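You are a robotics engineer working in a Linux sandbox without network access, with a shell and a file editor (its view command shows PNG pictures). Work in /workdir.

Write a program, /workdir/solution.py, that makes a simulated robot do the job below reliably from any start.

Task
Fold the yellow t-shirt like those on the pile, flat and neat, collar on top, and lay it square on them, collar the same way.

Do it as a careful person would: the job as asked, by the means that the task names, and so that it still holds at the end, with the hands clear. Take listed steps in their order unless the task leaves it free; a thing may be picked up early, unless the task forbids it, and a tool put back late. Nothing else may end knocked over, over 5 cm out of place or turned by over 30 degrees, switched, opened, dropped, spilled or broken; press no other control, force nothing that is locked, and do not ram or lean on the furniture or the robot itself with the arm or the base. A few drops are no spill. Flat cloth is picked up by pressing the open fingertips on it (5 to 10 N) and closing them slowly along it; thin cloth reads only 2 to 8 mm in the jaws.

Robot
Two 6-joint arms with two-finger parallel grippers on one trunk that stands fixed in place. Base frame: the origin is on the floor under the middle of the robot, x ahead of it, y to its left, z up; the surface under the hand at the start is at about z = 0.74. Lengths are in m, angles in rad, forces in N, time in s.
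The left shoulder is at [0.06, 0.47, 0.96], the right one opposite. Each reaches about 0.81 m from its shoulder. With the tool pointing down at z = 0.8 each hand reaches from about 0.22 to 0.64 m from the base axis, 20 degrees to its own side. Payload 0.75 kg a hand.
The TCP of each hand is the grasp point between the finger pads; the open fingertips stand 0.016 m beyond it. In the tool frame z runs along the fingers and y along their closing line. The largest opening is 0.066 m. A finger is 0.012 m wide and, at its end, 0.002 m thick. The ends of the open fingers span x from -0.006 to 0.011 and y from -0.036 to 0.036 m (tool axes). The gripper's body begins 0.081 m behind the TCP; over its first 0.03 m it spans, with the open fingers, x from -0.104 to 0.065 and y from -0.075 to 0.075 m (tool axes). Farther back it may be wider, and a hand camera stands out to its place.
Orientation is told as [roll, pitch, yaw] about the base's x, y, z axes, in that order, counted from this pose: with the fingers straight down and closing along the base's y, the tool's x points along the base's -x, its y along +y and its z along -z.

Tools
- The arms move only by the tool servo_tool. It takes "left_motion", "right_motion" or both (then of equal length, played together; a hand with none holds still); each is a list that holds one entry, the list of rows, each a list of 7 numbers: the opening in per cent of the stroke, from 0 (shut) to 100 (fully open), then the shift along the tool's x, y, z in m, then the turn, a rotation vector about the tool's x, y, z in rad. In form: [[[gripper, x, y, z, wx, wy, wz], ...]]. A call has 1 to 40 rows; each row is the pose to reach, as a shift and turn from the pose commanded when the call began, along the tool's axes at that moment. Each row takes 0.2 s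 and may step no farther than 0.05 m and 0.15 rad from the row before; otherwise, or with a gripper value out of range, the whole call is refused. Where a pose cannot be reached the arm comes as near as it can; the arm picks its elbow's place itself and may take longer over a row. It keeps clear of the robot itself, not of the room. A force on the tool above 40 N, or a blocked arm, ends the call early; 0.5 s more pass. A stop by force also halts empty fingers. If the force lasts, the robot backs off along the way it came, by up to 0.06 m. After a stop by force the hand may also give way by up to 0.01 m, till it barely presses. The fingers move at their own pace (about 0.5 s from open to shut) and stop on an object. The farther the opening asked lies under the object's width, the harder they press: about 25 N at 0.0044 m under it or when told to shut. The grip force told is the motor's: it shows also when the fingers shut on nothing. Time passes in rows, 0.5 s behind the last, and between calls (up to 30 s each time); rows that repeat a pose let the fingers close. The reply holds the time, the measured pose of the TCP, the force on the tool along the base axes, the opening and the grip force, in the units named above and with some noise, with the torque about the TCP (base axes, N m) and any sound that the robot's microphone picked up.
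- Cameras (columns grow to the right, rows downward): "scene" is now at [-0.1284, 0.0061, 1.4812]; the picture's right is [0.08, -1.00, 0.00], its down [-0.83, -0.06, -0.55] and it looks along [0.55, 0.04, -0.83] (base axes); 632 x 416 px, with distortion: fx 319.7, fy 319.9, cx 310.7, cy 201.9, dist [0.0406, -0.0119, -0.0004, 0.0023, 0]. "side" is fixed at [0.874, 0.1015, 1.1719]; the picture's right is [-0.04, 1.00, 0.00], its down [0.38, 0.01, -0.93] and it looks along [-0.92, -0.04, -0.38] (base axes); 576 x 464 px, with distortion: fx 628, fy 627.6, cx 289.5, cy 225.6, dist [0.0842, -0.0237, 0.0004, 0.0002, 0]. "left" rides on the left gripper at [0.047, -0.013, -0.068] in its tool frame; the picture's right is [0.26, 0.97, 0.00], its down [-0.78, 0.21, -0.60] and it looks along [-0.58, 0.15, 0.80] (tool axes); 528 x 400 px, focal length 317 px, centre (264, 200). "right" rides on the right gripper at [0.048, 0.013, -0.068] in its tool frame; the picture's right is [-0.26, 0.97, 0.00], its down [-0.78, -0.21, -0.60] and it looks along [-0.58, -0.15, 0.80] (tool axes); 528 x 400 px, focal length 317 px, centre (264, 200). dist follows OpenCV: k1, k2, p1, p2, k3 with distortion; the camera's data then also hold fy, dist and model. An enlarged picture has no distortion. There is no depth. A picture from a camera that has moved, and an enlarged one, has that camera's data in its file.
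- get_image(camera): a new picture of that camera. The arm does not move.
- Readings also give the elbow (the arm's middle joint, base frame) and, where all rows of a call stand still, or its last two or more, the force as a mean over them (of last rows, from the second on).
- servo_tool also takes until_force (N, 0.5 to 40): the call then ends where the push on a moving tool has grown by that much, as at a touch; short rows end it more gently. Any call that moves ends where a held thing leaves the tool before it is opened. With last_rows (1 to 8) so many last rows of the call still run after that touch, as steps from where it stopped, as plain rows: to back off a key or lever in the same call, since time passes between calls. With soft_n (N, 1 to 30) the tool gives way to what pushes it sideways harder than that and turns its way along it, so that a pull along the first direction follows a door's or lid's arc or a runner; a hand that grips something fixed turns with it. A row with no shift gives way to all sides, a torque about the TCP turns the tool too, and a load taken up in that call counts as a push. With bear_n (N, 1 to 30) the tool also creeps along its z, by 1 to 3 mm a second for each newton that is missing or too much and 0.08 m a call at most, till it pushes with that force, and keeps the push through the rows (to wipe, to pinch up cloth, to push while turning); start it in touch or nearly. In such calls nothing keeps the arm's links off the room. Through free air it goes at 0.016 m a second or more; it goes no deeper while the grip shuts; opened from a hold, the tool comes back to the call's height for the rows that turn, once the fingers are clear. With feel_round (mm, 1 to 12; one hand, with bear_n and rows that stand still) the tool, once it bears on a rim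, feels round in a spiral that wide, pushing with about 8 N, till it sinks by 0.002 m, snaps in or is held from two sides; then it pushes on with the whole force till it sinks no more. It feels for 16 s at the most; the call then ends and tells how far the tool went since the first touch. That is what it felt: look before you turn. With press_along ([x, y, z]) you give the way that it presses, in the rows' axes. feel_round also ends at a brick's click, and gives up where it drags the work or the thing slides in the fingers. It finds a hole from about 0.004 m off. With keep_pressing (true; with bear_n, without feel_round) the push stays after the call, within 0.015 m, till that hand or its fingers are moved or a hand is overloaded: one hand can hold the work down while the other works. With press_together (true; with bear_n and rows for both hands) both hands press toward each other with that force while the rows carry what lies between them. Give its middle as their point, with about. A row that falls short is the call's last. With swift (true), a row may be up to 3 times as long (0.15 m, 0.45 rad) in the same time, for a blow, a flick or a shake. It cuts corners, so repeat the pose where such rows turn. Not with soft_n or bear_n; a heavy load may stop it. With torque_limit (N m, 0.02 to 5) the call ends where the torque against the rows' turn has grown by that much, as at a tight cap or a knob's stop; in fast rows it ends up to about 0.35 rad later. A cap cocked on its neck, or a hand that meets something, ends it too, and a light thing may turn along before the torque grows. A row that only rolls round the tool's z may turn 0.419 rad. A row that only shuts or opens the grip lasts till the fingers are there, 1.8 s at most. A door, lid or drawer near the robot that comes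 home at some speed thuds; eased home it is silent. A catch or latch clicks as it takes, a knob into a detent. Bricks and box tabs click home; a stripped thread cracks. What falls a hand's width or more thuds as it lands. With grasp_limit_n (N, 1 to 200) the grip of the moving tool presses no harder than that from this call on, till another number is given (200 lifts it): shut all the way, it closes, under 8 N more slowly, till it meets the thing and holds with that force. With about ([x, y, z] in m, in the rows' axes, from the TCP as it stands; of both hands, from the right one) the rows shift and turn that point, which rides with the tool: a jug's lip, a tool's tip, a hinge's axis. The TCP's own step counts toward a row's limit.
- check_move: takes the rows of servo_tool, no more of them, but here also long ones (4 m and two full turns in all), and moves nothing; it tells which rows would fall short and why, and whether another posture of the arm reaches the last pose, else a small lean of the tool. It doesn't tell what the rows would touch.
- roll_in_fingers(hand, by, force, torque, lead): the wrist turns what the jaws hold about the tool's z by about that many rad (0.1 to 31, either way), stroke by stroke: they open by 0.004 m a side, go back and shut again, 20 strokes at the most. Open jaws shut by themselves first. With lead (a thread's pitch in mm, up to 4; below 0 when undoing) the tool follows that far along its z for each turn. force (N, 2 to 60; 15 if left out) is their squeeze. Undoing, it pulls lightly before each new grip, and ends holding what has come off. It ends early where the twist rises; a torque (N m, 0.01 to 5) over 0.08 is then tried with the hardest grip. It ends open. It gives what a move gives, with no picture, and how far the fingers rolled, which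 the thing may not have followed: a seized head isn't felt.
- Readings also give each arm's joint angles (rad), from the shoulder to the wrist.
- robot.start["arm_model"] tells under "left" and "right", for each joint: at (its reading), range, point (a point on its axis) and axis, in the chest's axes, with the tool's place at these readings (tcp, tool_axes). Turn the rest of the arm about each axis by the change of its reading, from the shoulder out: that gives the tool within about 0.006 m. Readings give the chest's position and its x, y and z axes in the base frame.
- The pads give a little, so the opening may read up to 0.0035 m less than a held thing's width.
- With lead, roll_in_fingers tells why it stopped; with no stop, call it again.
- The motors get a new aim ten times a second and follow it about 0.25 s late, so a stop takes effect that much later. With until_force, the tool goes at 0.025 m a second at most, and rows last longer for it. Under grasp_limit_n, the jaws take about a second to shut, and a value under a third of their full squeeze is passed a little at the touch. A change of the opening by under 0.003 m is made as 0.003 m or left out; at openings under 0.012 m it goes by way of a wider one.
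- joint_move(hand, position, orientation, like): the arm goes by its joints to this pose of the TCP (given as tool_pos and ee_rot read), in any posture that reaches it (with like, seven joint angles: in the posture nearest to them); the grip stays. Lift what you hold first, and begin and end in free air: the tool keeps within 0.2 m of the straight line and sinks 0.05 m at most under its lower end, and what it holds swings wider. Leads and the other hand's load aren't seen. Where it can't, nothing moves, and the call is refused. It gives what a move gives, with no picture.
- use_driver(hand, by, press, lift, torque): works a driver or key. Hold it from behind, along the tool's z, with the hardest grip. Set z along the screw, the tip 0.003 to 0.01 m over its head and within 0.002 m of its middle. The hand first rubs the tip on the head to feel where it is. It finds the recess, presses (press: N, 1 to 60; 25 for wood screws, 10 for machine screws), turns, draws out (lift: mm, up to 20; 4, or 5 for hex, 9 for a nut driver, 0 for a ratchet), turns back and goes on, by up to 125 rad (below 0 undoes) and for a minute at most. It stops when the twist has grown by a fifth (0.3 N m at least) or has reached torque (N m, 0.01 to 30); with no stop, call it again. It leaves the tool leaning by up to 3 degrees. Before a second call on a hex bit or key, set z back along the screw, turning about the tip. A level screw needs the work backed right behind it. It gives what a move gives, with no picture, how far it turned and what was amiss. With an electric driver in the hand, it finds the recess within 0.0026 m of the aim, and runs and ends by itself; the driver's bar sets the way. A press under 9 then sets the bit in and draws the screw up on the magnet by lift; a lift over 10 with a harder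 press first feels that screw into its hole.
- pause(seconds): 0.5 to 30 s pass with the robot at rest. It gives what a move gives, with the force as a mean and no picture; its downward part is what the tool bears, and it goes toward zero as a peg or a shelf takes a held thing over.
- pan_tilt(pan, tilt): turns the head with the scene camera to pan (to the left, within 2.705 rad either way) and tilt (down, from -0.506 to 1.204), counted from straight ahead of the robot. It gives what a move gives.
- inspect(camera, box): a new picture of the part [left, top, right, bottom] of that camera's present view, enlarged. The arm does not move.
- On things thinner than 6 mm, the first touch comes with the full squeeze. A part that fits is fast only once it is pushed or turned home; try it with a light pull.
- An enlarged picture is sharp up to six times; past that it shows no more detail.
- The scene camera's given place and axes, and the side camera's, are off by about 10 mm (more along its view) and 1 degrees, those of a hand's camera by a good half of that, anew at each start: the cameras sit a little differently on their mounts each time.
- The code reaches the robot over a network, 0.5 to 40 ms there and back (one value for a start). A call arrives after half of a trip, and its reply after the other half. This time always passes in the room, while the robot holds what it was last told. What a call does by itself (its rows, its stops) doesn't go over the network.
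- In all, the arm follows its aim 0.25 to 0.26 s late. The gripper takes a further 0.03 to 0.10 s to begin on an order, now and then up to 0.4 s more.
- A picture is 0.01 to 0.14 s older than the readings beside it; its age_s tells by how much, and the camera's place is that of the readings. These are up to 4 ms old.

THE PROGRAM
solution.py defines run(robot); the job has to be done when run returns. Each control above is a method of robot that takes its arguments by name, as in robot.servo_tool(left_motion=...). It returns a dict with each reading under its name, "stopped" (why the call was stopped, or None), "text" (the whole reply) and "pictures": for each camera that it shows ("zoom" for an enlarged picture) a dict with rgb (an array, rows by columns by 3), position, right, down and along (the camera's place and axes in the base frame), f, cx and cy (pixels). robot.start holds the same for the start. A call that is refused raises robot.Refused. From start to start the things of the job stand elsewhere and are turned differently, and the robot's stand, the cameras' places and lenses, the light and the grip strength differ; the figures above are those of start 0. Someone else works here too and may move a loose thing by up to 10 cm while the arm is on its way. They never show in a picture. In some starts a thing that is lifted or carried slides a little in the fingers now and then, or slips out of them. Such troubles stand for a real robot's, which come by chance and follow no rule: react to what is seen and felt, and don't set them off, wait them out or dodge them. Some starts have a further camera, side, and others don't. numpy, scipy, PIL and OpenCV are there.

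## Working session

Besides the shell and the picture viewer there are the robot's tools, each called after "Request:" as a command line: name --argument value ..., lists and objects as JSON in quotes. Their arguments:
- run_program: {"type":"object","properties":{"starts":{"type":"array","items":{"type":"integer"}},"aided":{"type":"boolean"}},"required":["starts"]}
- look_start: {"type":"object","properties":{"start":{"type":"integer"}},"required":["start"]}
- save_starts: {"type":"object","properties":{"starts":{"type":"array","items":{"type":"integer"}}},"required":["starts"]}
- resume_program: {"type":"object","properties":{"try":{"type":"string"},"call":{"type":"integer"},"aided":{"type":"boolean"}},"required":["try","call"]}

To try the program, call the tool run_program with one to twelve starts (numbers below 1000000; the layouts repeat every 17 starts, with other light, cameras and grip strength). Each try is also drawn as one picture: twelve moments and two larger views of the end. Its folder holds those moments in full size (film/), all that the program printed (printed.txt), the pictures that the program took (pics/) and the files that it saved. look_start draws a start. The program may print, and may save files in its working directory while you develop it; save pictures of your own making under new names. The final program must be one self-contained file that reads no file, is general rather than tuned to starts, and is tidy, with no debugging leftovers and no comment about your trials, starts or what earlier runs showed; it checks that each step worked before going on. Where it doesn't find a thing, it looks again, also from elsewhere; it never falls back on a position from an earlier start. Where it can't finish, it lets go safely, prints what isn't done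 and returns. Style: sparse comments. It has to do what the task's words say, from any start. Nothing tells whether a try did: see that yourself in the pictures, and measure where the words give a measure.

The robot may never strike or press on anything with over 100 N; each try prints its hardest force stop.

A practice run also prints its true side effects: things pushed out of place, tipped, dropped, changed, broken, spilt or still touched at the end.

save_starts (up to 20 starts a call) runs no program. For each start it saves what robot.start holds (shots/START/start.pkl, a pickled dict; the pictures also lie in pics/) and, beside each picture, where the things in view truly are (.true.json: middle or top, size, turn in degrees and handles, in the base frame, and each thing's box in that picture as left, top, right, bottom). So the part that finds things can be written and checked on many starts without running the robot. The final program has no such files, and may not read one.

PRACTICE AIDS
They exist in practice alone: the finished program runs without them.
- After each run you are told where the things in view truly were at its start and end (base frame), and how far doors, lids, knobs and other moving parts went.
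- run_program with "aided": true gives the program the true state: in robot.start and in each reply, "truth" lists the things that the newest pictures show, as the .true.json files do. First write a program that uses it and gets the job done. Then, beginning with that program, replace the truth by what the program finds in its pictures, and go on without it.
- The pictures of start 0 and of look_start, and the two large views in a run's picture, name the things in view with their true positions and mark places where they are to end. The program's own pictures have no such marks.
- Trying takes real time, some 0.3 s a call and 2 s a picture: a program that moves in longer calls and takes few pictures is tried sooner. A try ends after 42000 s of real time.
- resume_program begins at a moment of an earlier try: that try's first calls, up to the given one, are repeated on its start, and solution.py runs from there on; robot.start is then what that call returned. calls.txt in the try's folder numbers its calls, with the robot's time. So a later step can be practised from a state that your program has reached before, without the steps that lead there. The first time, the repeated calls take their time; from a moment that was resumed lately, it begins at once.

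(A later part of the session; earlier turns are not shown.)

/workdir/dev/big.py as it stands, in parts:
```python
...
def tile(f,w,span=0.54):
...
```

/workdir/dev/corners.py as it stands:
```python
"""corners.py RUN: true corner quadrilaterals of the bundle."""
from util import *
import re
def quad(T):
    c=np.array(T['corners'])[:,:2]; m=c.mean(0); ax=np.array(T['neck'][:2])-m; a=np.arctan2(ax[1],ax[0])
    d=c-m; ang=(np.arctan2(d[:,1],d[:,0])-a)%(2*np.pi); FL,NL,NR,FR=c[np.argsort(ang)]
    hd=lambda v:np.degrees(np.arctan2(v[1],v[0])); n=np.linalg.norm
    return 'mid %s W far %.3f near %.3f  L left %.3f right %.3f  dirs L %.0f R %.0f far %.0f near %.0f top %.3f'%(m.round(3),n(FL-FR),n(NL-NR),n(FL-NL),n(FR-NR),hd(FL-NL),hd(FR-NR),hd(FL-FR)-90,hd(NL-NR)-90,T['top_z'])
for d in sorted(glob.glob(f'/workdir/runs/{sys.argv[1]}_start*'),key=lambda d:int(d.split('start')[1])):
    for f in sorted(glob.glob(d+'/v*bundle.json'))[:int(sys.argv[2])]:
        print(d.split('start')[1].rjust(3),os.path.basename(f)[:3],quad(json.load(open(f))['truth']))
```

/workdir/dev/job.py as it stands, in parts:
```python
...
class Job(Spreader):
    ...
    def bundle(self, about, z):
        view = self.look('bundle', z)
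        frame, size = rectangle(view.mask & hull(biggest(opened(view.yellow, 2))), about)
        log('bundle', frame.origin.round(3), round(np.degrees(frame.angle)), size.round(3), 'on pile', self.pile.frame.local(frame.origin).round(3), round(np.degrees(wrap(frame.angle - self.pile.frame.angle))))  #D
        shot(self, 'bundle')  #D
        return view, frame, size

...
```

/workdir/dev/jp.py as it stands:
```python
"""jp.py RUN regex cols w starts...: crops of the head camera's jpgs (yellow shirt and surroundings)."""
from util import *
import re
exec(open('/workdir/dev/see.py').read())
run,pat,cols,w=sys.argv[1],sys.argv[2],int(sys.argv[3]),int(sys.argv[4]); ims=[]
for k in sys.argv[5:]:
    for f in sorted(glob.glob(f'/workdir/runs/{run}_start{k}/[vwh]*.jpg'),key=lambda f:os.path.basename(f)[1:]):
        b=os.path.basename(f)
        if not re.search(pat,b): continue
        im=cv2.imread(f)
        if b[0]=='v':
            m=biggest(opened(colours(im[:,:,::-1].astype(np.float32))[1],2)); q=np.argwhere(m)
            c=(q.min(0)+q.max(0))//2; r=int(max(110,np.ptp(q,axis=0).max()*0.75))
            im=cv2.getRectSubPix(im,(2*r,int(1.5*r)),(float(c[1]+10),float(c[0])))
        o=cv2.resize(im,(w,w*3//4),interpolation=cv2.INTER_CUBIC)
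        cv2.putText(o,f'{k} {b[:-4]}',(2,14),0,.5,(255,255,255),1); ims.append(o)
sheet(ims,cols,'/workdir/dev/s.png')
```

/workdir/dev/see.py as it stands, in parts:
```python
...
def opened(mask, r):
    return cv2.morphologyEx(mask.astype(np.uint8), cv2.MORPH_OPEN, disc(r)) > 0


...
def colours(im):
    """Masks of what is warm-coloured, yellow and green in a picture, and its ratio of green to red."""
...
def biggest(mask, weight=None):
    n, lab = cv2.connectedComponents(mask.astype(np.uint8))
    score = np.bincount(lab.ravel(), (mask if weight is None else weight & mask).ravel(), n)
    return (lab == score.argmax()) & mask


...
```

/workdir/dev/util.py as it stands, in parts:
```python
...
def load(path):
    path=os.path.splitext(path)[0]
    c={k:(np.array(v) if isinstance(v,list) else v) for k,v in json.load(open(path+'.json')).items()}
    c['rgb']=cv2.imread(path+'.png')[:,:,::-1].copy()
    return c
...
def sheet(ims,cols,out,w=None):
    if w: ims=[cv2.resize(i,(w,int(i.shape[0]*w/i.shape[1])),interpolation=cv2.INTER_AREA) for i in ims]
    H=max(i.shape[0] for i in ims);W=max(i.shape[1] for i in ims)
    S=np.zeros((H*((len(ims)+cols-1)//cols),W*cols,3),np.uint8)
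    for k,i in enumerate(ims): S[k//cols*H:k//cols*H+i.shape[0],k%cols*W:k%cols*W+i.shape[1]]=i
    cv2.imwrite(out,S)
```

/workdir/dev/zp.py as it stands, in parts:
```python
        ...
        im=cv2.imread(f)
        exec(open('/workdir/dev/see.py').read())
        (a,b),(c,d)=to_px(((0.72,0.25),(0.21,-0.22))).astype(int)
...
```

View /workdir/dev/s.png

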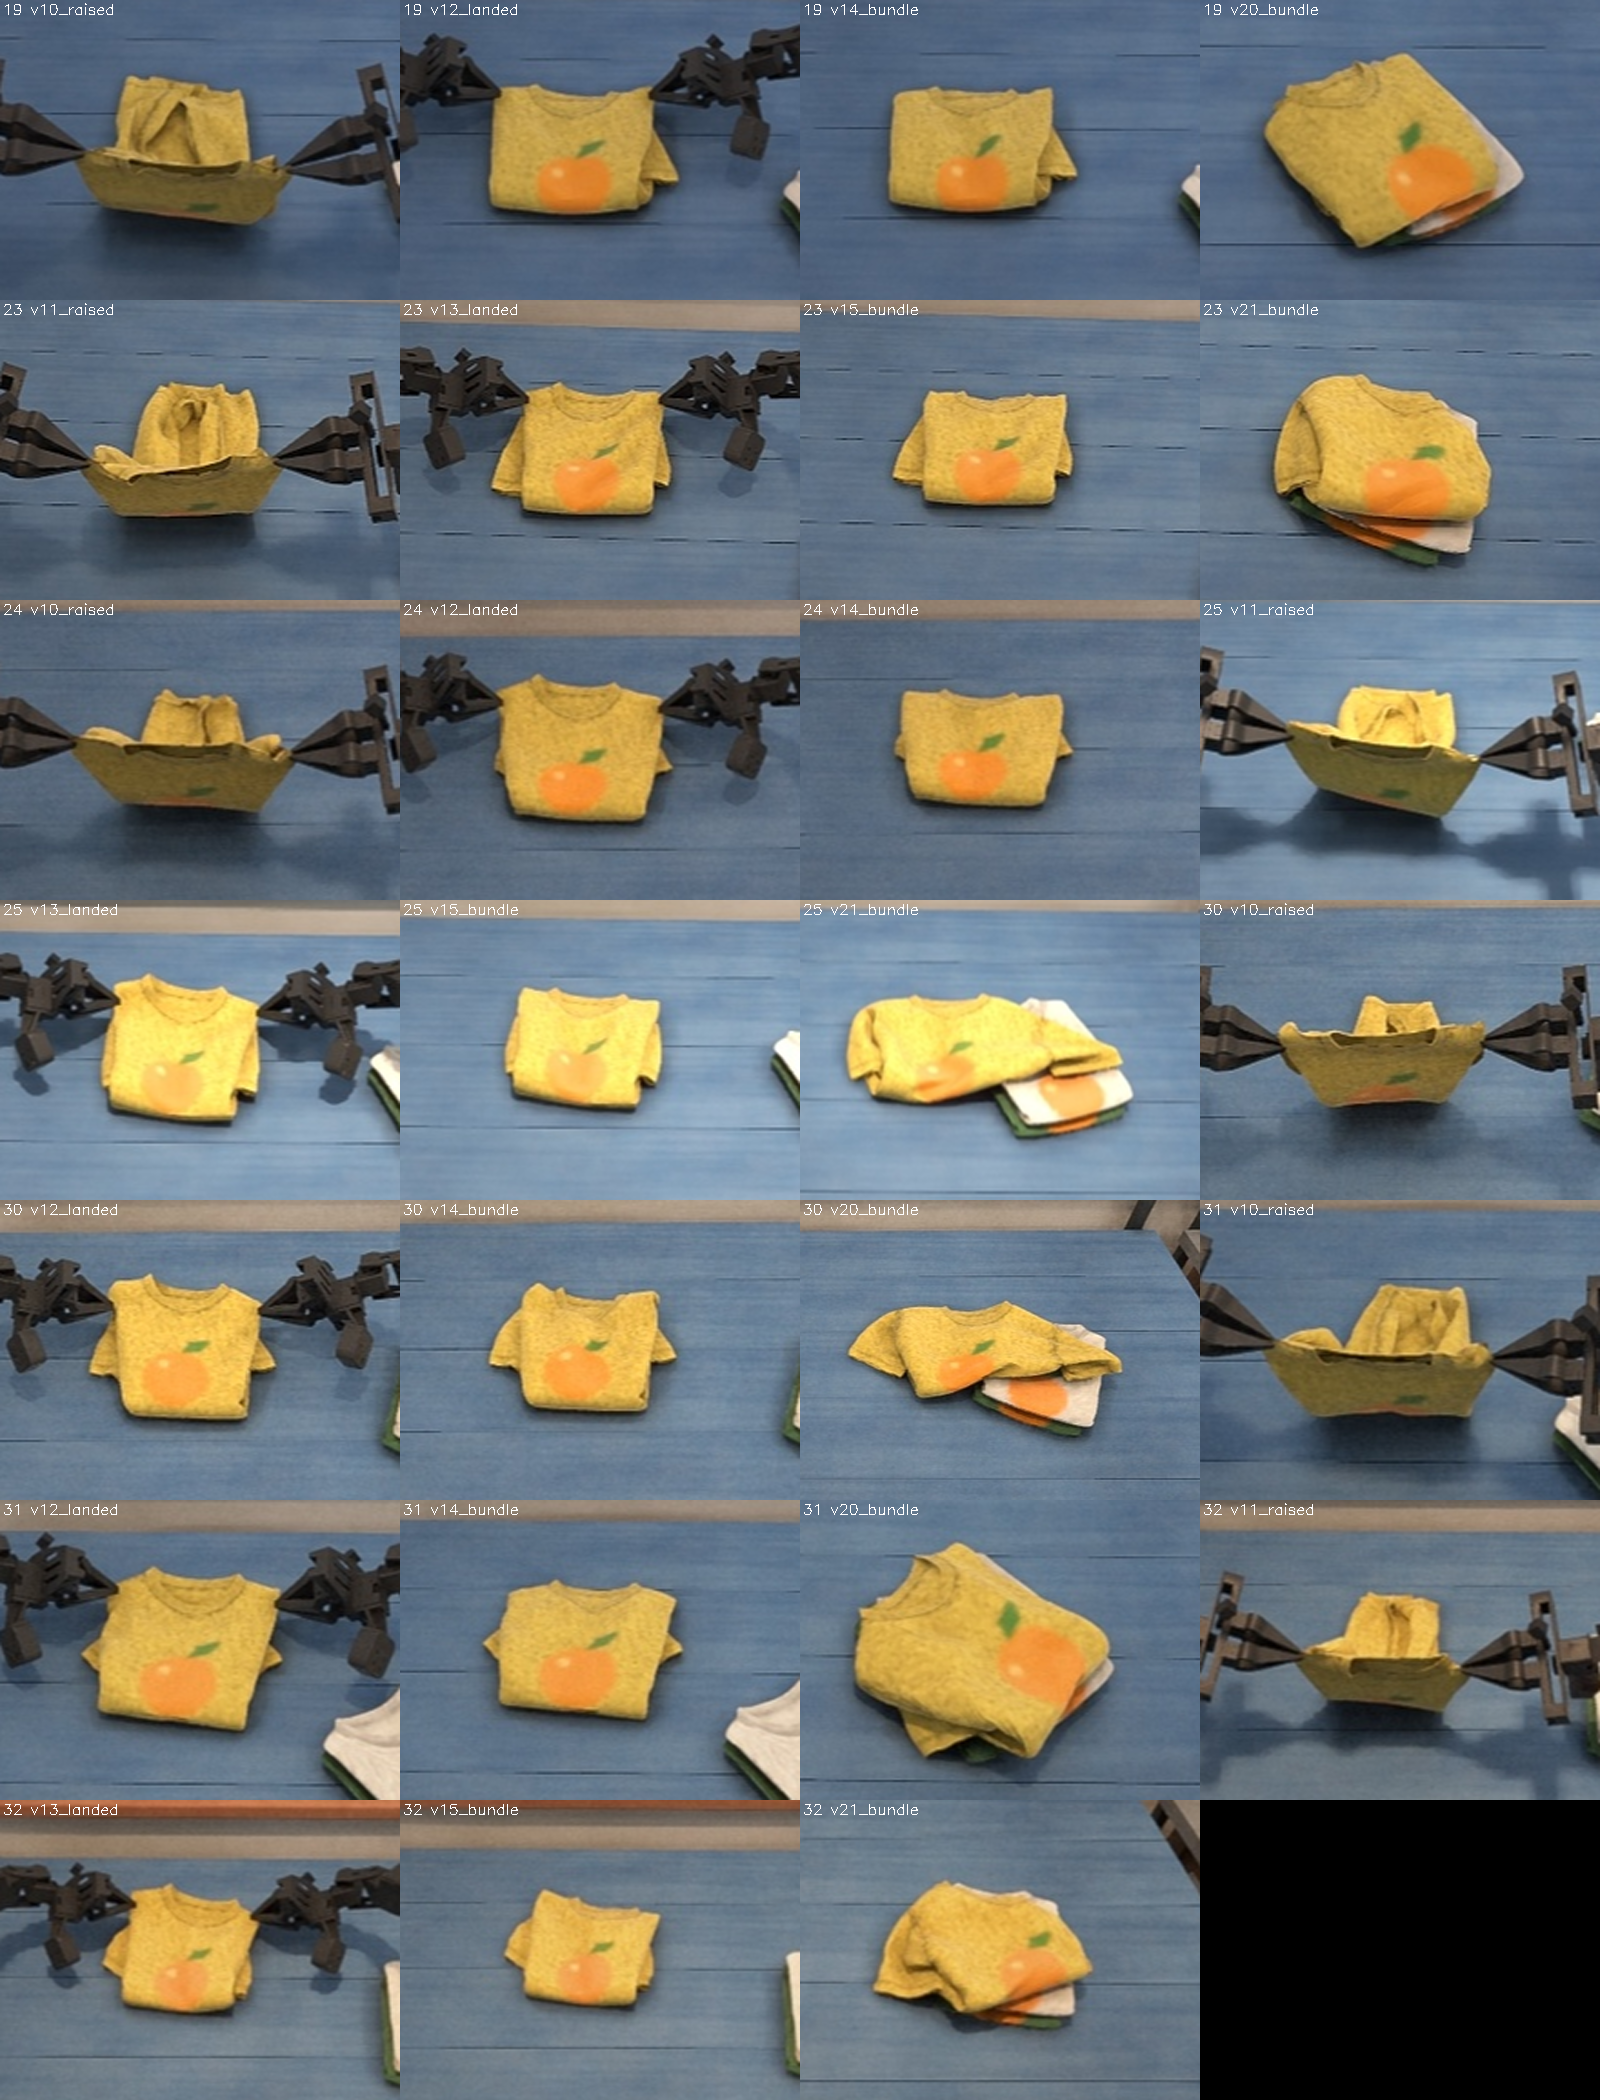

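```bash
cd /workdir/dev; python3 - <<'E'
import glob,os,re,subprocess
from util import *
import big
ims=[]
for d in sorted(glob.glob('/workdir/runs/012_start*'),key=lambda d:int(d.split('start')[1])):
    s=sorted(glob.glob(d+'/v*sides_raw.png')); b=sorted(glob.glob(d+'/v*bundle_raw.png'))
    if s and b: ims+=[big.tile(s[-1],260),big.tile(b[0],260)]
sheet(ims,6,'/workdir/dev/s.png')
E
cd ../runs; for d in 012_start*; do echo $d; grep -A2 "^nipped" $d/log.txt | grep " w " | sed 's/.* w /w /' | tr '\n' ' '; echo; done; grep -A16 "^PLAN" /workdir/dev/job_012.py
```

```text
012_start0
w 0.0074 19.7 
012_start10
w 0.0033 33.1 w 0.004 10.4 w 0.0061 27.7 
012_start11
w 0.0048 22.3 
012_start13
w 0.0022 33.0 w 0.0029 33.0 w 0.0035 33.5 w 0.0035 22.8 
012_start16
w 0.0036 29.7 w 0.0034 32.8 
012_start2
w 0.0031 23.8 w 0.004 2.9 w 0.0081 3.7 
012_start3
w 0.0032 29.2 w 0.0032 29.2 w 0.0076 19.9 w 0.0065 15.8 
012_start4
w 0.0076 22.1 w 0.0041 7.0 
012_start5

012_start6
w 0.0069 12.3 
012_start7
w 0.0044 33.2 w 0.0041 7.2 w 0.0036 33.4 
012_start9
w 0.0018 27.4 w 0.0034 26.9 w 0.006 18.7 
PLAN = {  #D
    #    hem  sleeve half arc nip tow      height nudge
    0: (0.047, 1, 0, 0, 0, 'edge', 0.07, 1),
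    2: (0.047, 1, 2, 1, 1, 'corner', 0.03, 0),
    3: (0.047, 0, 1, 0, 0, 'edge', 0.07, 1),
    4: (0.047, 1, 0, 1, 0, 'corner', 0.06, 1),
    5: (0.035, 1, 2, 0, 1, 'edge', 0.02, 0),
    6: (0.035, 0, 0, 0, 1, 'edge', 0.04, 1),
    7: (0.035, 1, 1, 1, 0, 'hang', 0.0, 0),
    9: (0.047, 0, 2, 1, 0, 'corner', 0.02, 1),
    10: (0.047, 1, 1, 0, 1, 'edge', 0.02, 0),
    11: (0.035, 0, 0, 1, 1, 'edge', 0.09, 0),
    13: (0.047, 1, 2, 0, 1, 'hang', 0.0, 1),
    16: (0.047, 1, 0, 0, 0, 'edge', 0.03, 0)}
def V(name): return PLAN.get(VARIANT, PLAN[0])['hem sleeve half arc nip tow height nudge'.split().index(name)]  #D
```

View /workdir/dev/s.png

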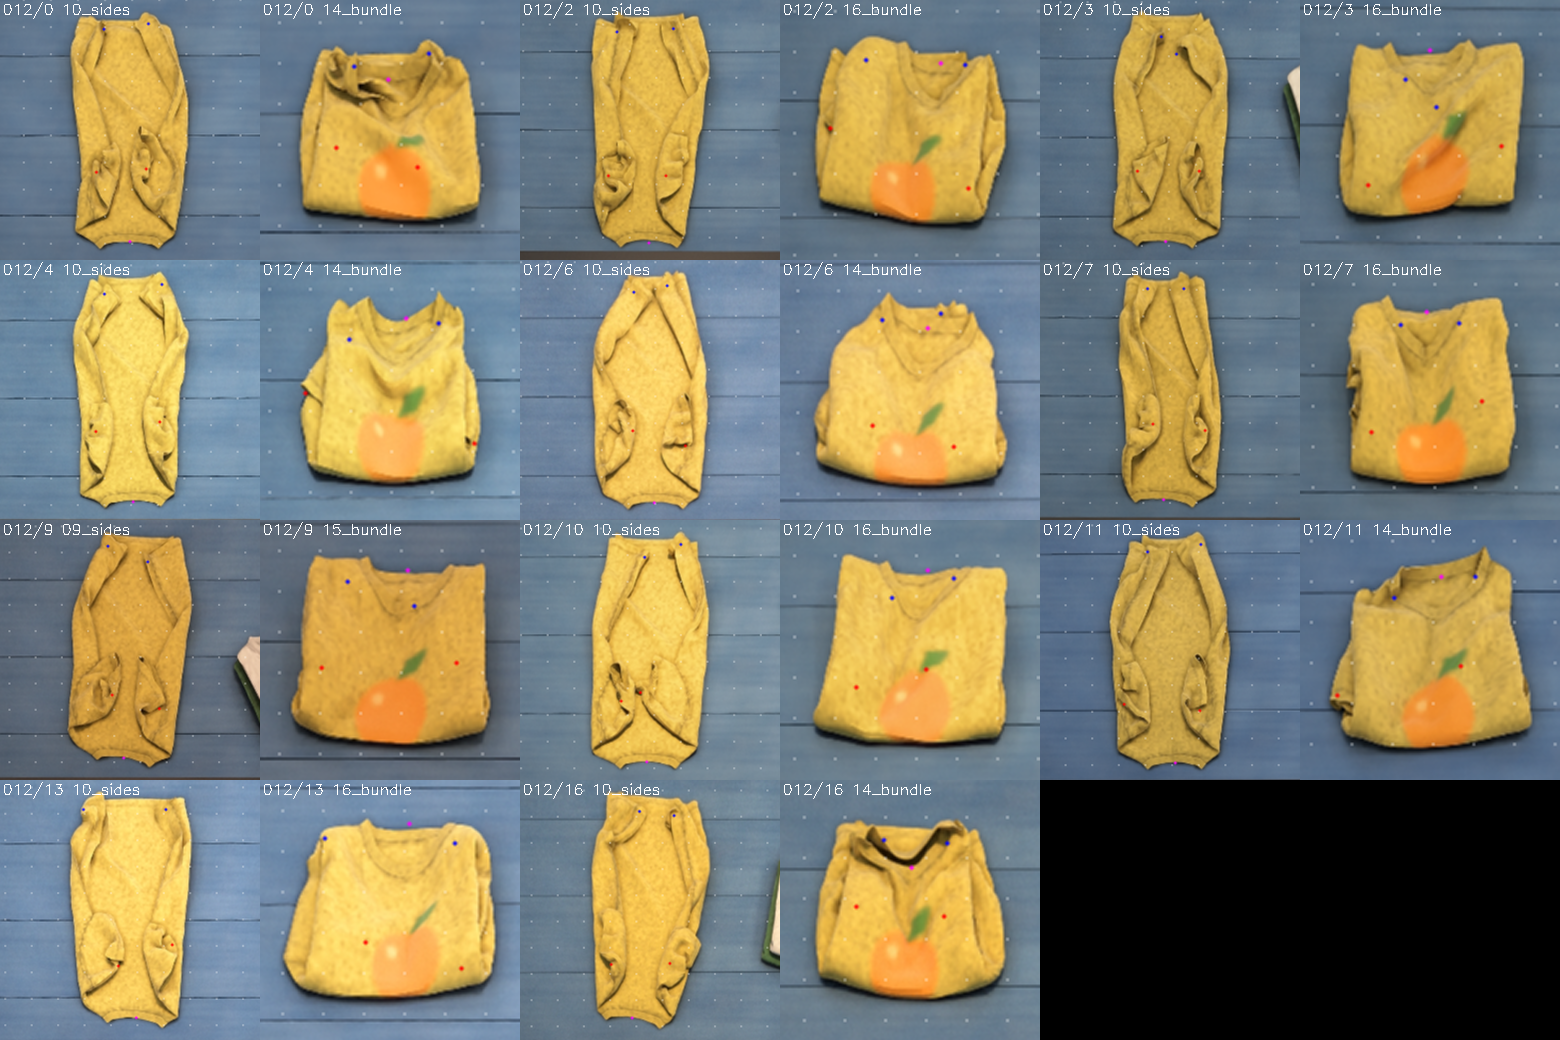

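```bash
cd /workdir/dev; python3 jp.py 012 '^h.*nip' 4 400 2 3 9 10 13 6; python3 corners.py 012 1; python3 corners.py 013 1
```

```text
  0 v14 mid [0.565 0.014] W far 0.165 near 0.213  L left 0.189 right 0.192  dirs L -7 R 7 far -4 near -3 top 0.801
  2 v16 mid [0.551 0.014] W far 0.198 near 0.201  L left 0.189 right 0.206  dirs L -4 R -3 far -2 near -7 top 0.787
  3 v16 mid [ 0.58  -0.023] W far 0.191 near 0.202  L left 0.192 right 0.183  dirs L -6 R -3 far 1 near 3 top 0.791
  4 v14 mid [ 0.568 -0.006] W far 0.144 near 0.191  L left 0.198 right 0.177  dirs L -7 R 8 far -6 near 2 top 0.785
  6 v14 mid [0.57  0.017] W far 0.156 near 0.219  L left 0.155 right 0.215  dirs L -12 R 9 far 14 near -6 top 0.787
  7 v16 mid [0.561 0.007] W far 0.171 near 0.194  L left 0.176 right 0.186  dirs L -4 R 4 far 2 near -1 top 0.802
  9 v15 mid [0.569 0.009] W far 0.201 near 0.229  L left 0.176 right 0.187  dirs L -9 R 0 far -1 near -4 top 0.792
 10 v16 mid [0.575 0.002] W far 0.198 near 0.228  L left 0.184 right 0.180  dirs L -12 R -3 far -5 near -4 top 0.791
 11 v14 mid [ 0.55  -0.006] W far 0.183 near 0.223  L left 0.177 right 0.176  dirs L -5 R 8 far 4 near 4 top 0.786
 13 v16 mid [0.583 0.013] W far 0.196 near 0.229  L left 0.184 right 0.193  dirs L -9 R 1 far 2 near -1 top 0.787
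 16 v14 mid [0.598 0.023] W far 0.177 near 0.220  L left 0.190 right 0.186  dirs L -6 R 7 far -2 near -1 top 0.801
 19 v13 mid [0.567 0.001] W far 0.208 near 0.231  L left 0.168 right 0.137  dirs L 2 R 11 far 2 near 10 top 0.792
 23 v14 mid [0.591 0.   ] W far 0.196 near 0.212  L left 0.166 right 0.188  dirs L -13 R -7 far -2 near -9 top 0.784
 24 v13 mid [ 0.592 -0.002] W far 0.221 near 0.164  L left 0.205 right 0.202  dirs L 7 R -9 far -3 near -3 top 0.783
 25 v14 mid [0.585 0.01 ] W far 0.204 near 0.159  L left 0.203 right 0.203  dirs L 0 R -13 far -8 near -9 top 0.791
 30 v13 mid [0.6   0.005] W far 0.187 near 0.219  L left 0.142 right 0.199  dirs L -21 R -10 far -7 near -23 top 0.792
 31 v13 mid [0.578 0.025] W far 0.219 near 0.167  L left 0.187 right 0.206  dirs L 3 R -12 far -1 near -6 top 0.787
 32 v14 mid [0.575 0.005] W far 0.196 near 0.163  L left 0.203 right 0.191  dirs L -5 R -15 far -13 near -10 top 0.781
```

View /workdir/dev/s.png

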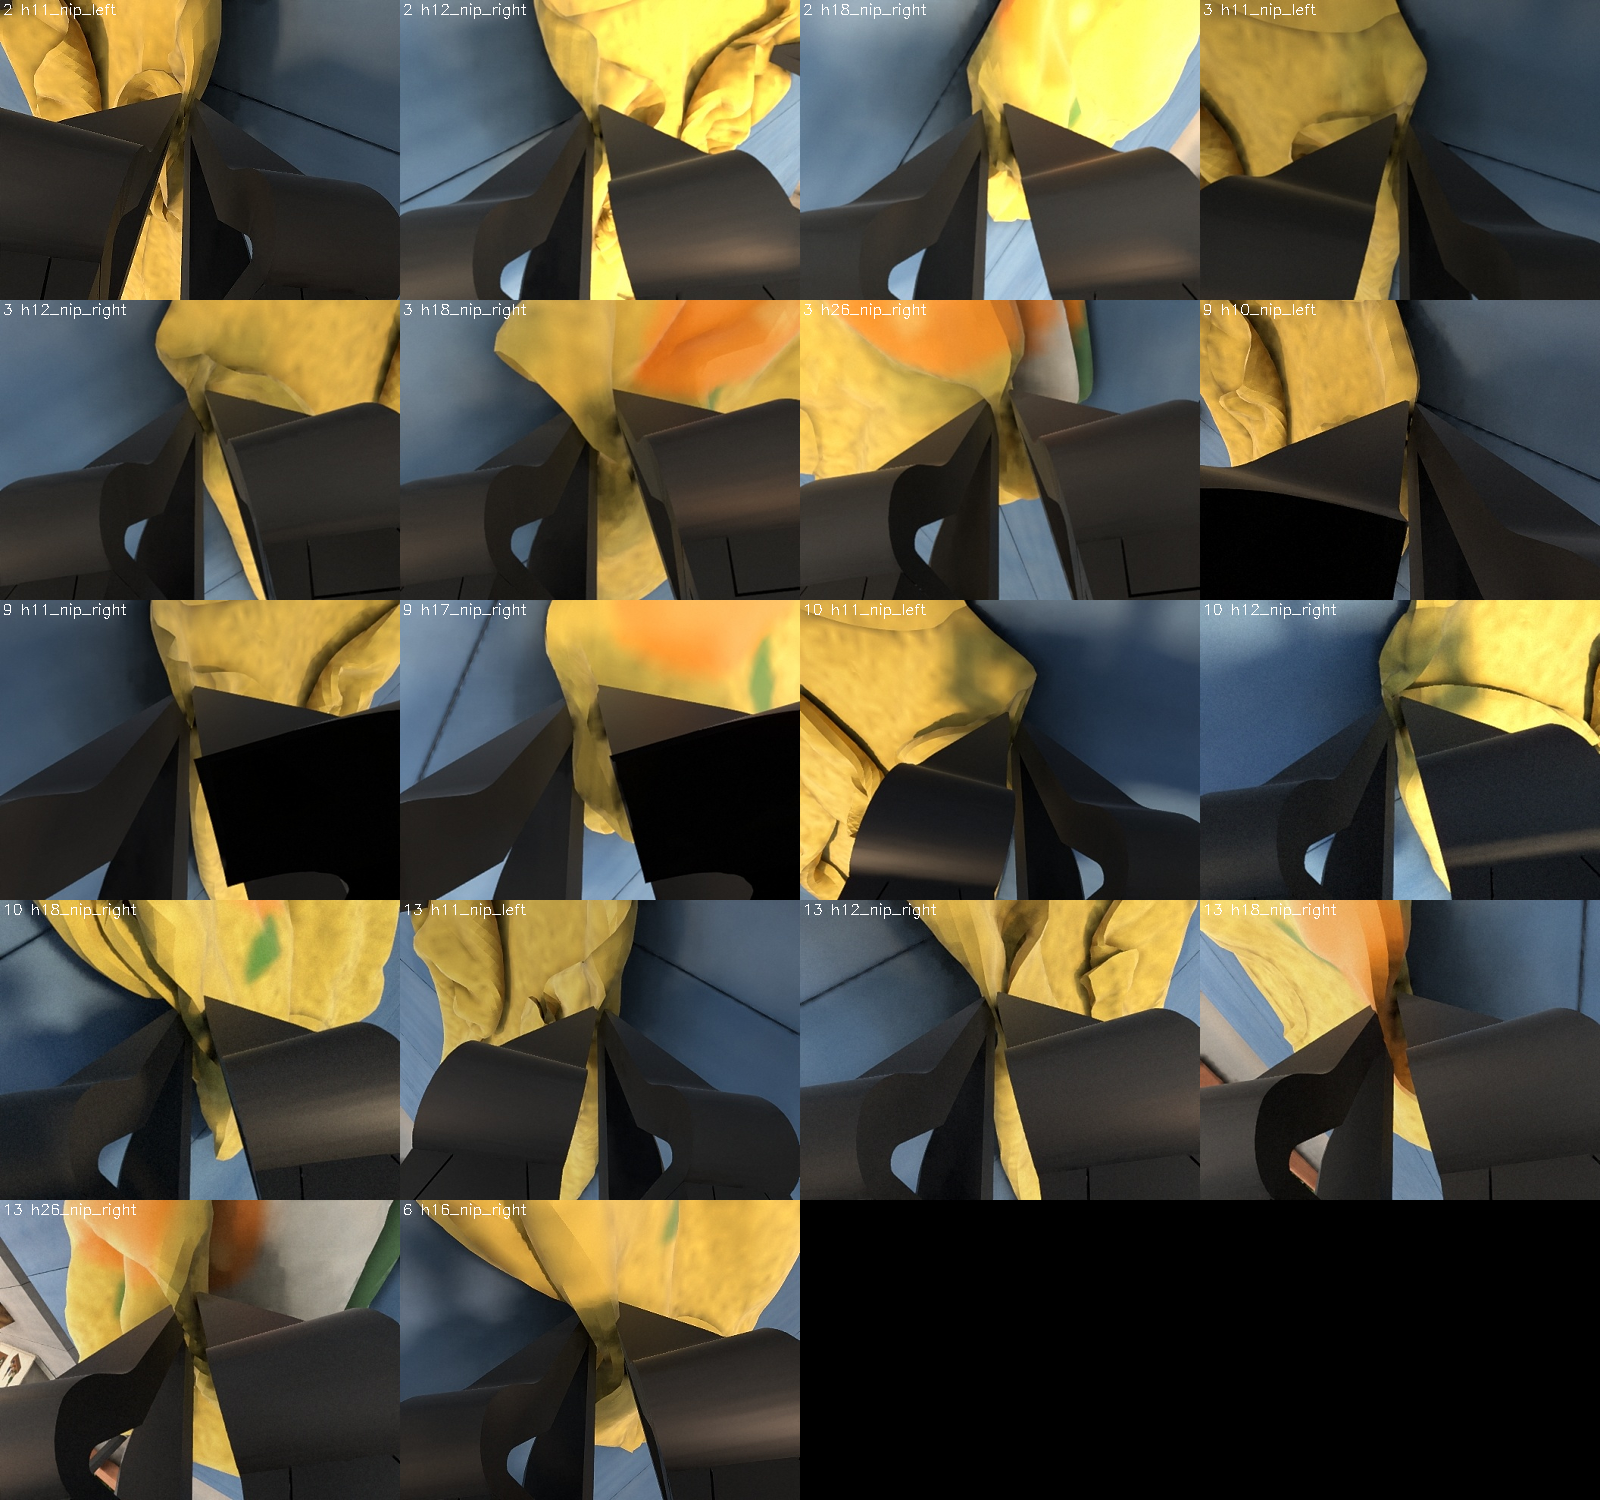

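```bash
cd /workdir/runs; python3 - <<'E'
import glob,json,os
for run in ('012','013'):
  for d in sorted(glob.glob(f'/workdir/runs/{run}_start*')):
    out=[]
    for f in sorted(glob.glob(d+'/v*.json')):
        n=os.path.basename(f)[4:-5]
        if n in('sides','bundle'):
            T=json.load(open(f))['truth']; out.append('%s %.3f'%(n[0],T['top_z']) if T else '-')
    print(d[-11:],' '.join(out))
T=json.load(open(sorted(glob.glob('/workdir/runs/013_start19/v*bundle.json'))[0]))
print(json.dumps(T['all'],indent=0)[:2500].replace('\n',' '))
E
ls 013_start19 013_start19/pics | head -120
```

```text
/012_start0 s 0.773 s 0.779 s 0.779 b 0.801 b 0.824 b 0.825 b 0.825
012_start10 s 0.776 s 0.779 s 0.779 b 0.791 b 0.821 b 0.820 b 0.820
012_start11 s 0.775 s 0.776 s 0.776 b 0.786 b 0.829 b 0.826 b 0.825
012_start13 s 0.770 s 0.772 s 0.778 s 0.777 b 0.787 b 0.845 b 0.854 b 0.855
012_start16 s 0.769 s 0.776 s 0.777 s 0.779 b 0.801 b 0.831 b 0.830 b 0.821
/012_start2 s 0.776 s 0.783 s 0.782 b 0.787 b 0.813
/012_start3 s 0.781 s 0.781 s 0.779 b 0.791 b 0.827 b 0.824 b 0.824
/012_start4 s 0.773 s 0.778 s 0.778 b 0.785 b 0.822 b 0.822 b 0.822
/012_start5 s 0.771 s 0.780 s 0.777
/012_start6 s 0.773 s 0.776 s 0.778 b 0.787 b 0.826 b 0.825
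/012_start7 s 0.772 s 0.799 s 0.799 b 0.802 b 0.842
/012_start9 s 0.773 s 0.775 s 0.775 b 0.792 b 0.816 b 0.814 b 0.814
013_start18 s 0.778 s 0.778 s 0.792
013_start19 s 0.776 s 0.784 s 0.784 b 0.792 b 0.822
013_start22 s 0.782 s 0.787 s 0.788
013_start23 s 0.779 s 0.780 s 0.786 b 0.784 b 0.827
013_start24 s 0.778 s 0.783 s 0.781 b 0.783
013_start25 s 0.771 s 0.786 s 0.785 b 0.791 b 0.813
013_start26 s 0.775 s 0.779 s 0.780
013_start28 s 0.778 s 0.781 s 0.782
013_start29 s 0.778 s 0.780 s 0.781
013_start30 s 0.774 s 0.775 s 0.790 b 0.792 b 0.811
013_start31 s 0.780 s 0.776 s 0.782 b 0.787 b 0.825
013_start32 s 0.776 s 0.784 s 0.785 b 0.781 b 0.831
[ { "name": "yellow t-shirt", "centre": [ 0.547, 0.004, 0.758 ], "corners": [ [ 0.512, -0.121, 0.742 ], [ 0.647, -0.095, 0.769 ], [ 0.638, 0.113, 0.758 ], [ 0.47, 0.106, 0.761 ] ], "top_z": 0.792, "own_corners": [ [ 0.645, 0.018, 0.75 ], [ 0.609, -0.007, 0.756 ], [ 0.522, -0.122, 0.741 ], [ 0.52, 0.105, 0.752 ] ], "lies_open": 0.29, "neck": [ 0.656, 0.007, 0.75 ] }, { "name": "folded white t-shirt", "centre": [ 0.43, -0.359, 0.771 ], "size": [ 0.189, 0.229, 0.021 ], "yaw": -68.0, "tilt": 0, "foot_top_z": [ 0.761, 0.782 ] }, { "name": "folded green t-shirt", "centre": [ 0.428, -0.356, 0.75 ], "size": [ 0.189, 0.229, 0.021 ], "yaw": -70.0, "tilt": 0, "foot_top_z": [ 0.738, 0.762 ] } ]
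013_start19:
calls.txt
film
film.png
log.txt
pics
printed.txt
solution.py
v01_state.json
v01_state_raw.png
v02_drawn.json
v02_drawn_raw.png
v03_state.json
v03_state_raw.png
v04_laid.json
v04_laid_raw.png
v05_sides.json
v05_sides_raw.png
v06_flap.json
v06_flap_raw.png
v07_sides.json
v07_sides_raw.png
v08_flap.json
v08_flap_raw.png
v09_sides.json
v09_sides_raw.png
v10_raised.jpg
v11_raised.json
v11_raised_raw.png
v12_landed.jpg
v13_bundle.json
v13_bundle_raw.png
v14_bundle.jpg
v15_towing.jpg
v16_towing.jpg
v17_towing.jpg
v18_towing.jpg
v19_bundle.json
v19_bundle_raw.png
v20_bundle.jpg
w10_raised.jpg
w12_landed.jpg
w14_bundle.jpg
w15_towing.jpg
w16_towing.jpg
w17_towing.jpg
w18_towing.jpg
w20_bundle.jpg

013_start19/pics:
000_left.json
000_left.png
000_right.json
000_right.png
000_scene.json
000_scene.png
000_side.json
000_side.png
003_scene.json
003_scene.png
006_zoom.json
006_zoom.png
007_zoom.json
007_zoom.png
010_zoom.json
010_zoom.png
011_zoom.json
011_zoom.png
015_zoom.json
015_zoom.png
016_zoom.json
016_zoom.png
019_zoom.json
019_zoom.png
020_zoom.json
020_zoom.png
022_scene.json
022_scene.png
023_scene.json
023_scene.png
024_zoom.json
024_zoom.png
025_scene.json
025_scene.png
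026_zoom.json
026_zoom.png
034_scene.json
034_scene.png
035_zoom.json
035_zoom.png
049_scene.json
049_scene.png
050_zoom.json
050_zoom.png
057_scene.json
057_scene.png
059_scene.json
059_scene.png
060_zoom.json
060_zoom.png
072_scene.json
072_scene.png
073_zoom.json
073_zoom.png
080_scene.json
080_scene.png
081_zoom.json
081_zoom.png
086_scene.json
086_scene.png
087_zoom.json
087_zoom.png
094_scene.json
094_scene.png
095_zoom.json
095_zoom.png
100_scene.json
100_scene.png
101_zoom.json
101_zoom.png
```

```bash
cd /workdir/dev; ls /workdir/runs/01[23]_start*/w*bundle.jpg | tr '\n' ' '; python3 - <<'E'
from util import *
exec(open('/workdir/dev/see.py').read())
ims=[]
for f in sorted(glob.glob('/workdir/runs/01[23]_start*/w*.jpg')):
    if not any(k in f for k in ('bundle','raised')): continue
    im=cv2.imread(f); m=biggest(opened(colours(im[:,:,::-1].astype(np.float32))[1],2)); q=np.argwhere(m)
    if len(q)<2500: continue
    c=(q.min(0)+q.max(0))//2
    o=cv2.getRectSubPix(im,(400,260),(float(c[1]),float(c[0])))
    cv2.putText(o,f[14:],(2,14),0,.5,(255,255,255),1); ims.append(o)
print(len(ims)); sheet(ims[:24],4,'/workdir/dev/s.png')
E
```

```text
/workdir/runs/012_start0/w15_bundle.jpg /workdir/runs/012_start0/w21_bundle.jpg /workdir/runs/012_start0/w23_bundle.jpg /workdir/runs/012_start0/w25_bundle.jpg /workdir/runs/012_start10/w17_bundle.jpg /workdir/runs/012_start10/w23_bundle.jpg /workdir/runs/012_start10/w25_bundle.jpg /workdir/runs/012_start10/w27_bundle.jpg /workdir/runs/012_start11/w15_bundle.jpg /workdir/runs/012_start11/w21_bundle.jpg /workdir/runs/012_start11/w23_bundle.jpg /workdir/runs/012_start11/w25_bundle.jpg /workdir/runs/012_start13/w17_bundle.jpg /workdir/runs/012_start13/w23_bundle.jpg /workdir/runs/012_start13/w25_bundle.jpg /workdir/runs/012_start13/w29_bundle.jpg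 /workdir/runs/012_start16/w15_bundle.jpg /workdir/runs/012_start16/w21_bundle.jpg /workdir/runs/012_start16/w25_bundle.jpg /workdir/runs/012_start16/w27_bundle.jpg /workdir/runs/012_start2/w17_bundle.jpg /workdir/runs/012_start2/w23_bundle.jpg /workdir/runs/012_start3/w17_bundle.jpg /workdir/runs/012_start3/w23_bundle.jpg /workdir/runs/012_start3/w25_bundle.jpg /workdir/runs/012_start3/w29_bundle.jpg /workdir/runs/012_start4/w15_bundle.jpg /workdir/runs/012_start4/w21_bundle.jpg /workdir/runs/012_start4/w23_bundle.jpg /workdir/runs/012_start4/w27_bundle.jpg /workdir/runs/012_start6/w15_bundle.jpg /workdir/runs/012_start6/w21_bundle.jpg /workdir/runs/012_start6/w23_bundle.jpg /workdir/runs/012_start7/w17_bundle.jpg /workdir/runs/012_start7/w23_bundle.jpg /workdir/runs/012_start9/w16_bundle.jpg /workdir/runs/012_start9/w22_bundle.jpg /workdir/runs/012_start9/w24_bundle.jpg /workdir/runs/012_start9/w26_bundle.jpg /workdir/runs/013_start19/w14_bundle.jpg /workdir/runs/013_start19/w20_bundle.jpg /workdir/runs/013_start23/w15_bundle.jpg /workdir/runs/013_start23/w21_bundle.jpg /workdir/runs/013_start24/w14_bundle.jpg /workdir/runs/013_start25/w15_bundle.jpg /workdir/runs/013_start25/w21_bundle.jpg /workdir/runs/013_start30/w14_bundle.jpg /workdir/runs/013_start30/w20_bundle.jpg /workdir/runs/013_start31/w14_bundle.jpg /workdir/runs/013_start31/w20_bundle.jpg /workdir/runs/013_start32/w15_bundle.jpg /workdir/runs/013_start32/w21_bundle.jpg 35
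```

View /workdir/dev/s.png

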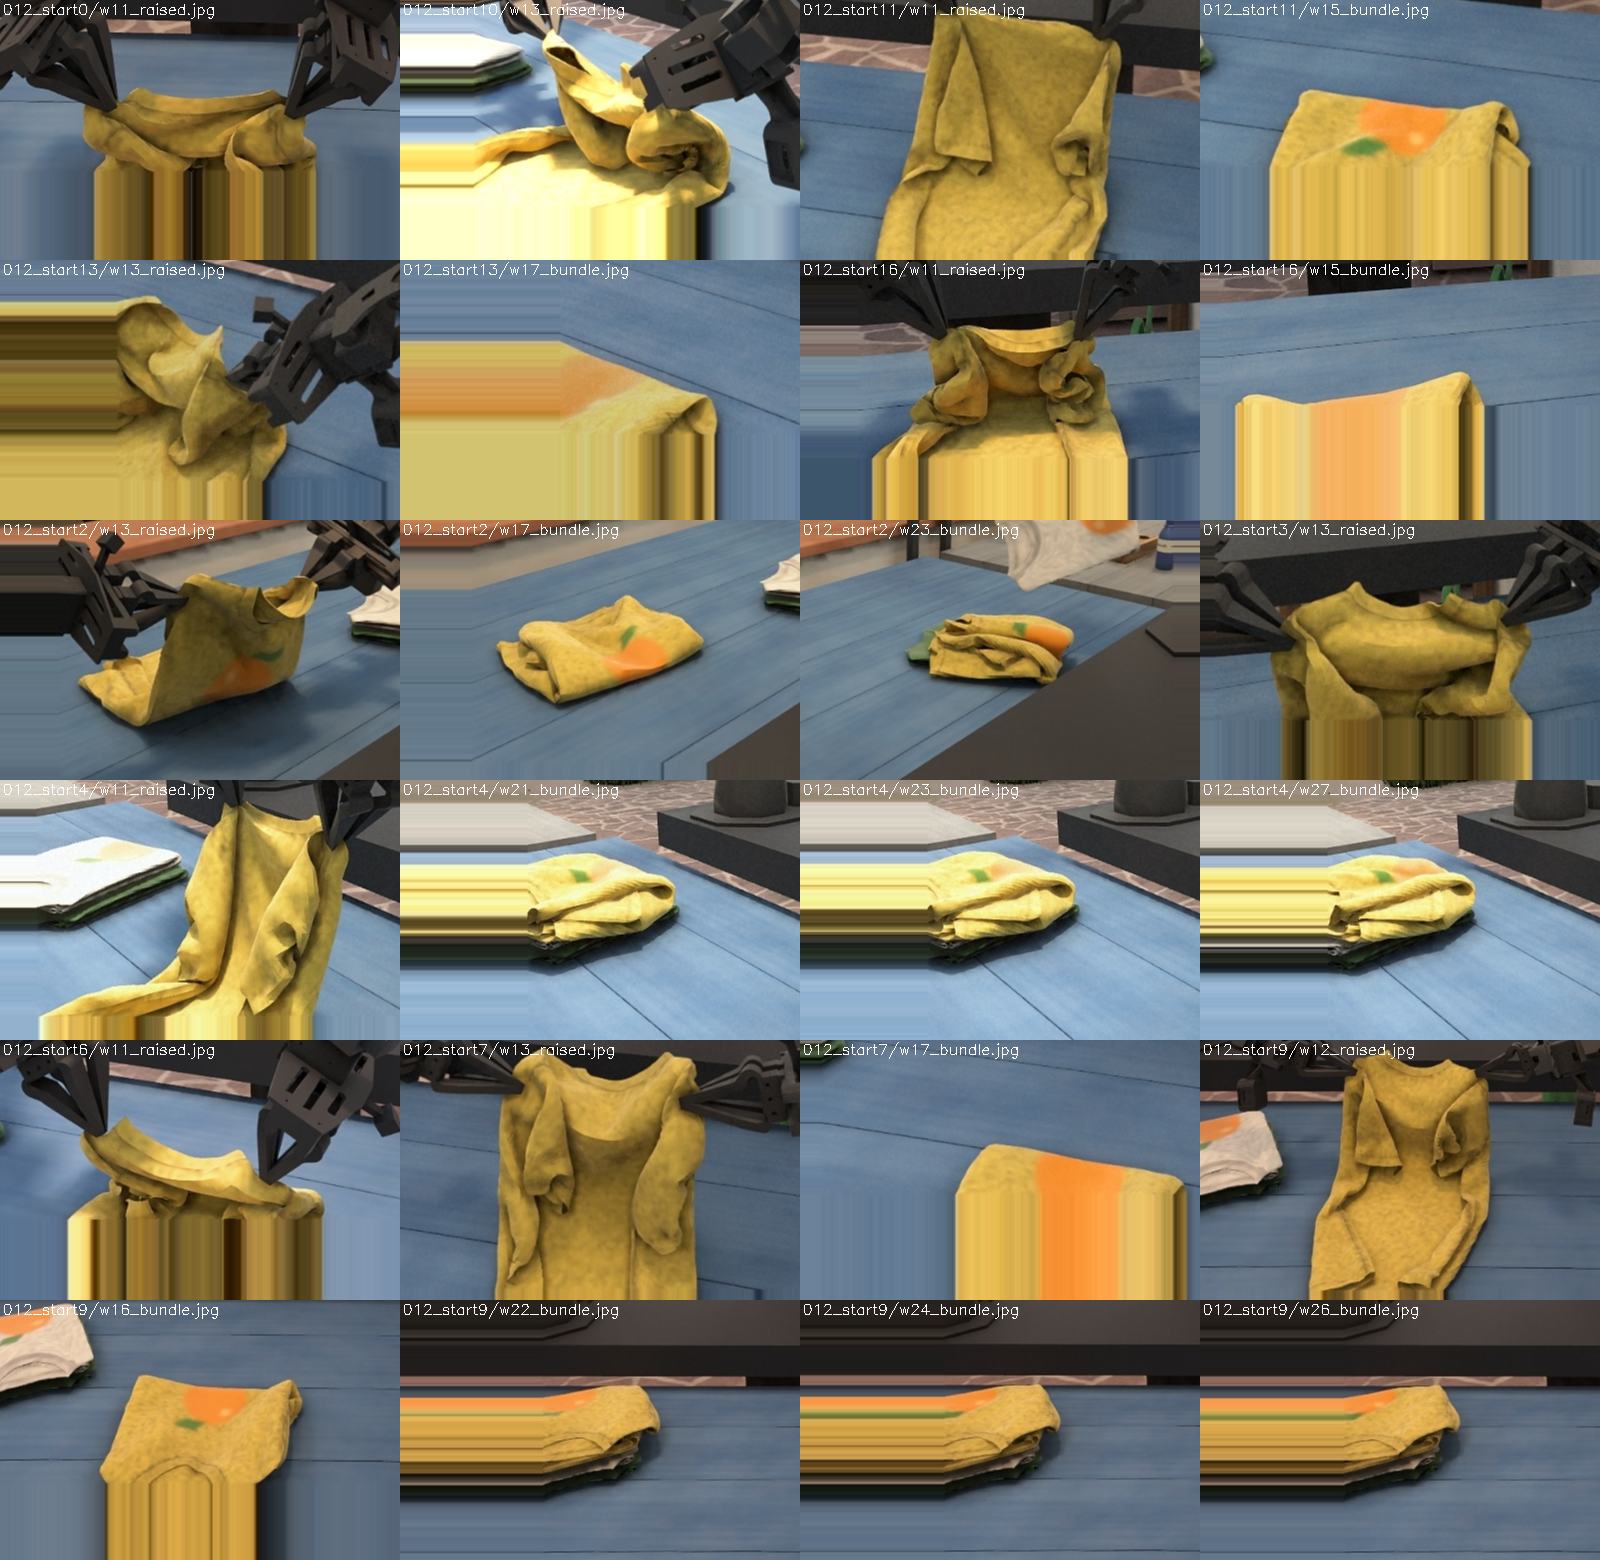

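```bash
cd /workdir/dev; python3 jp.py 013 '^w.*(raised|landed)' 4 400 19 23 24 25 30 31 32
```

```text
(no output)
```

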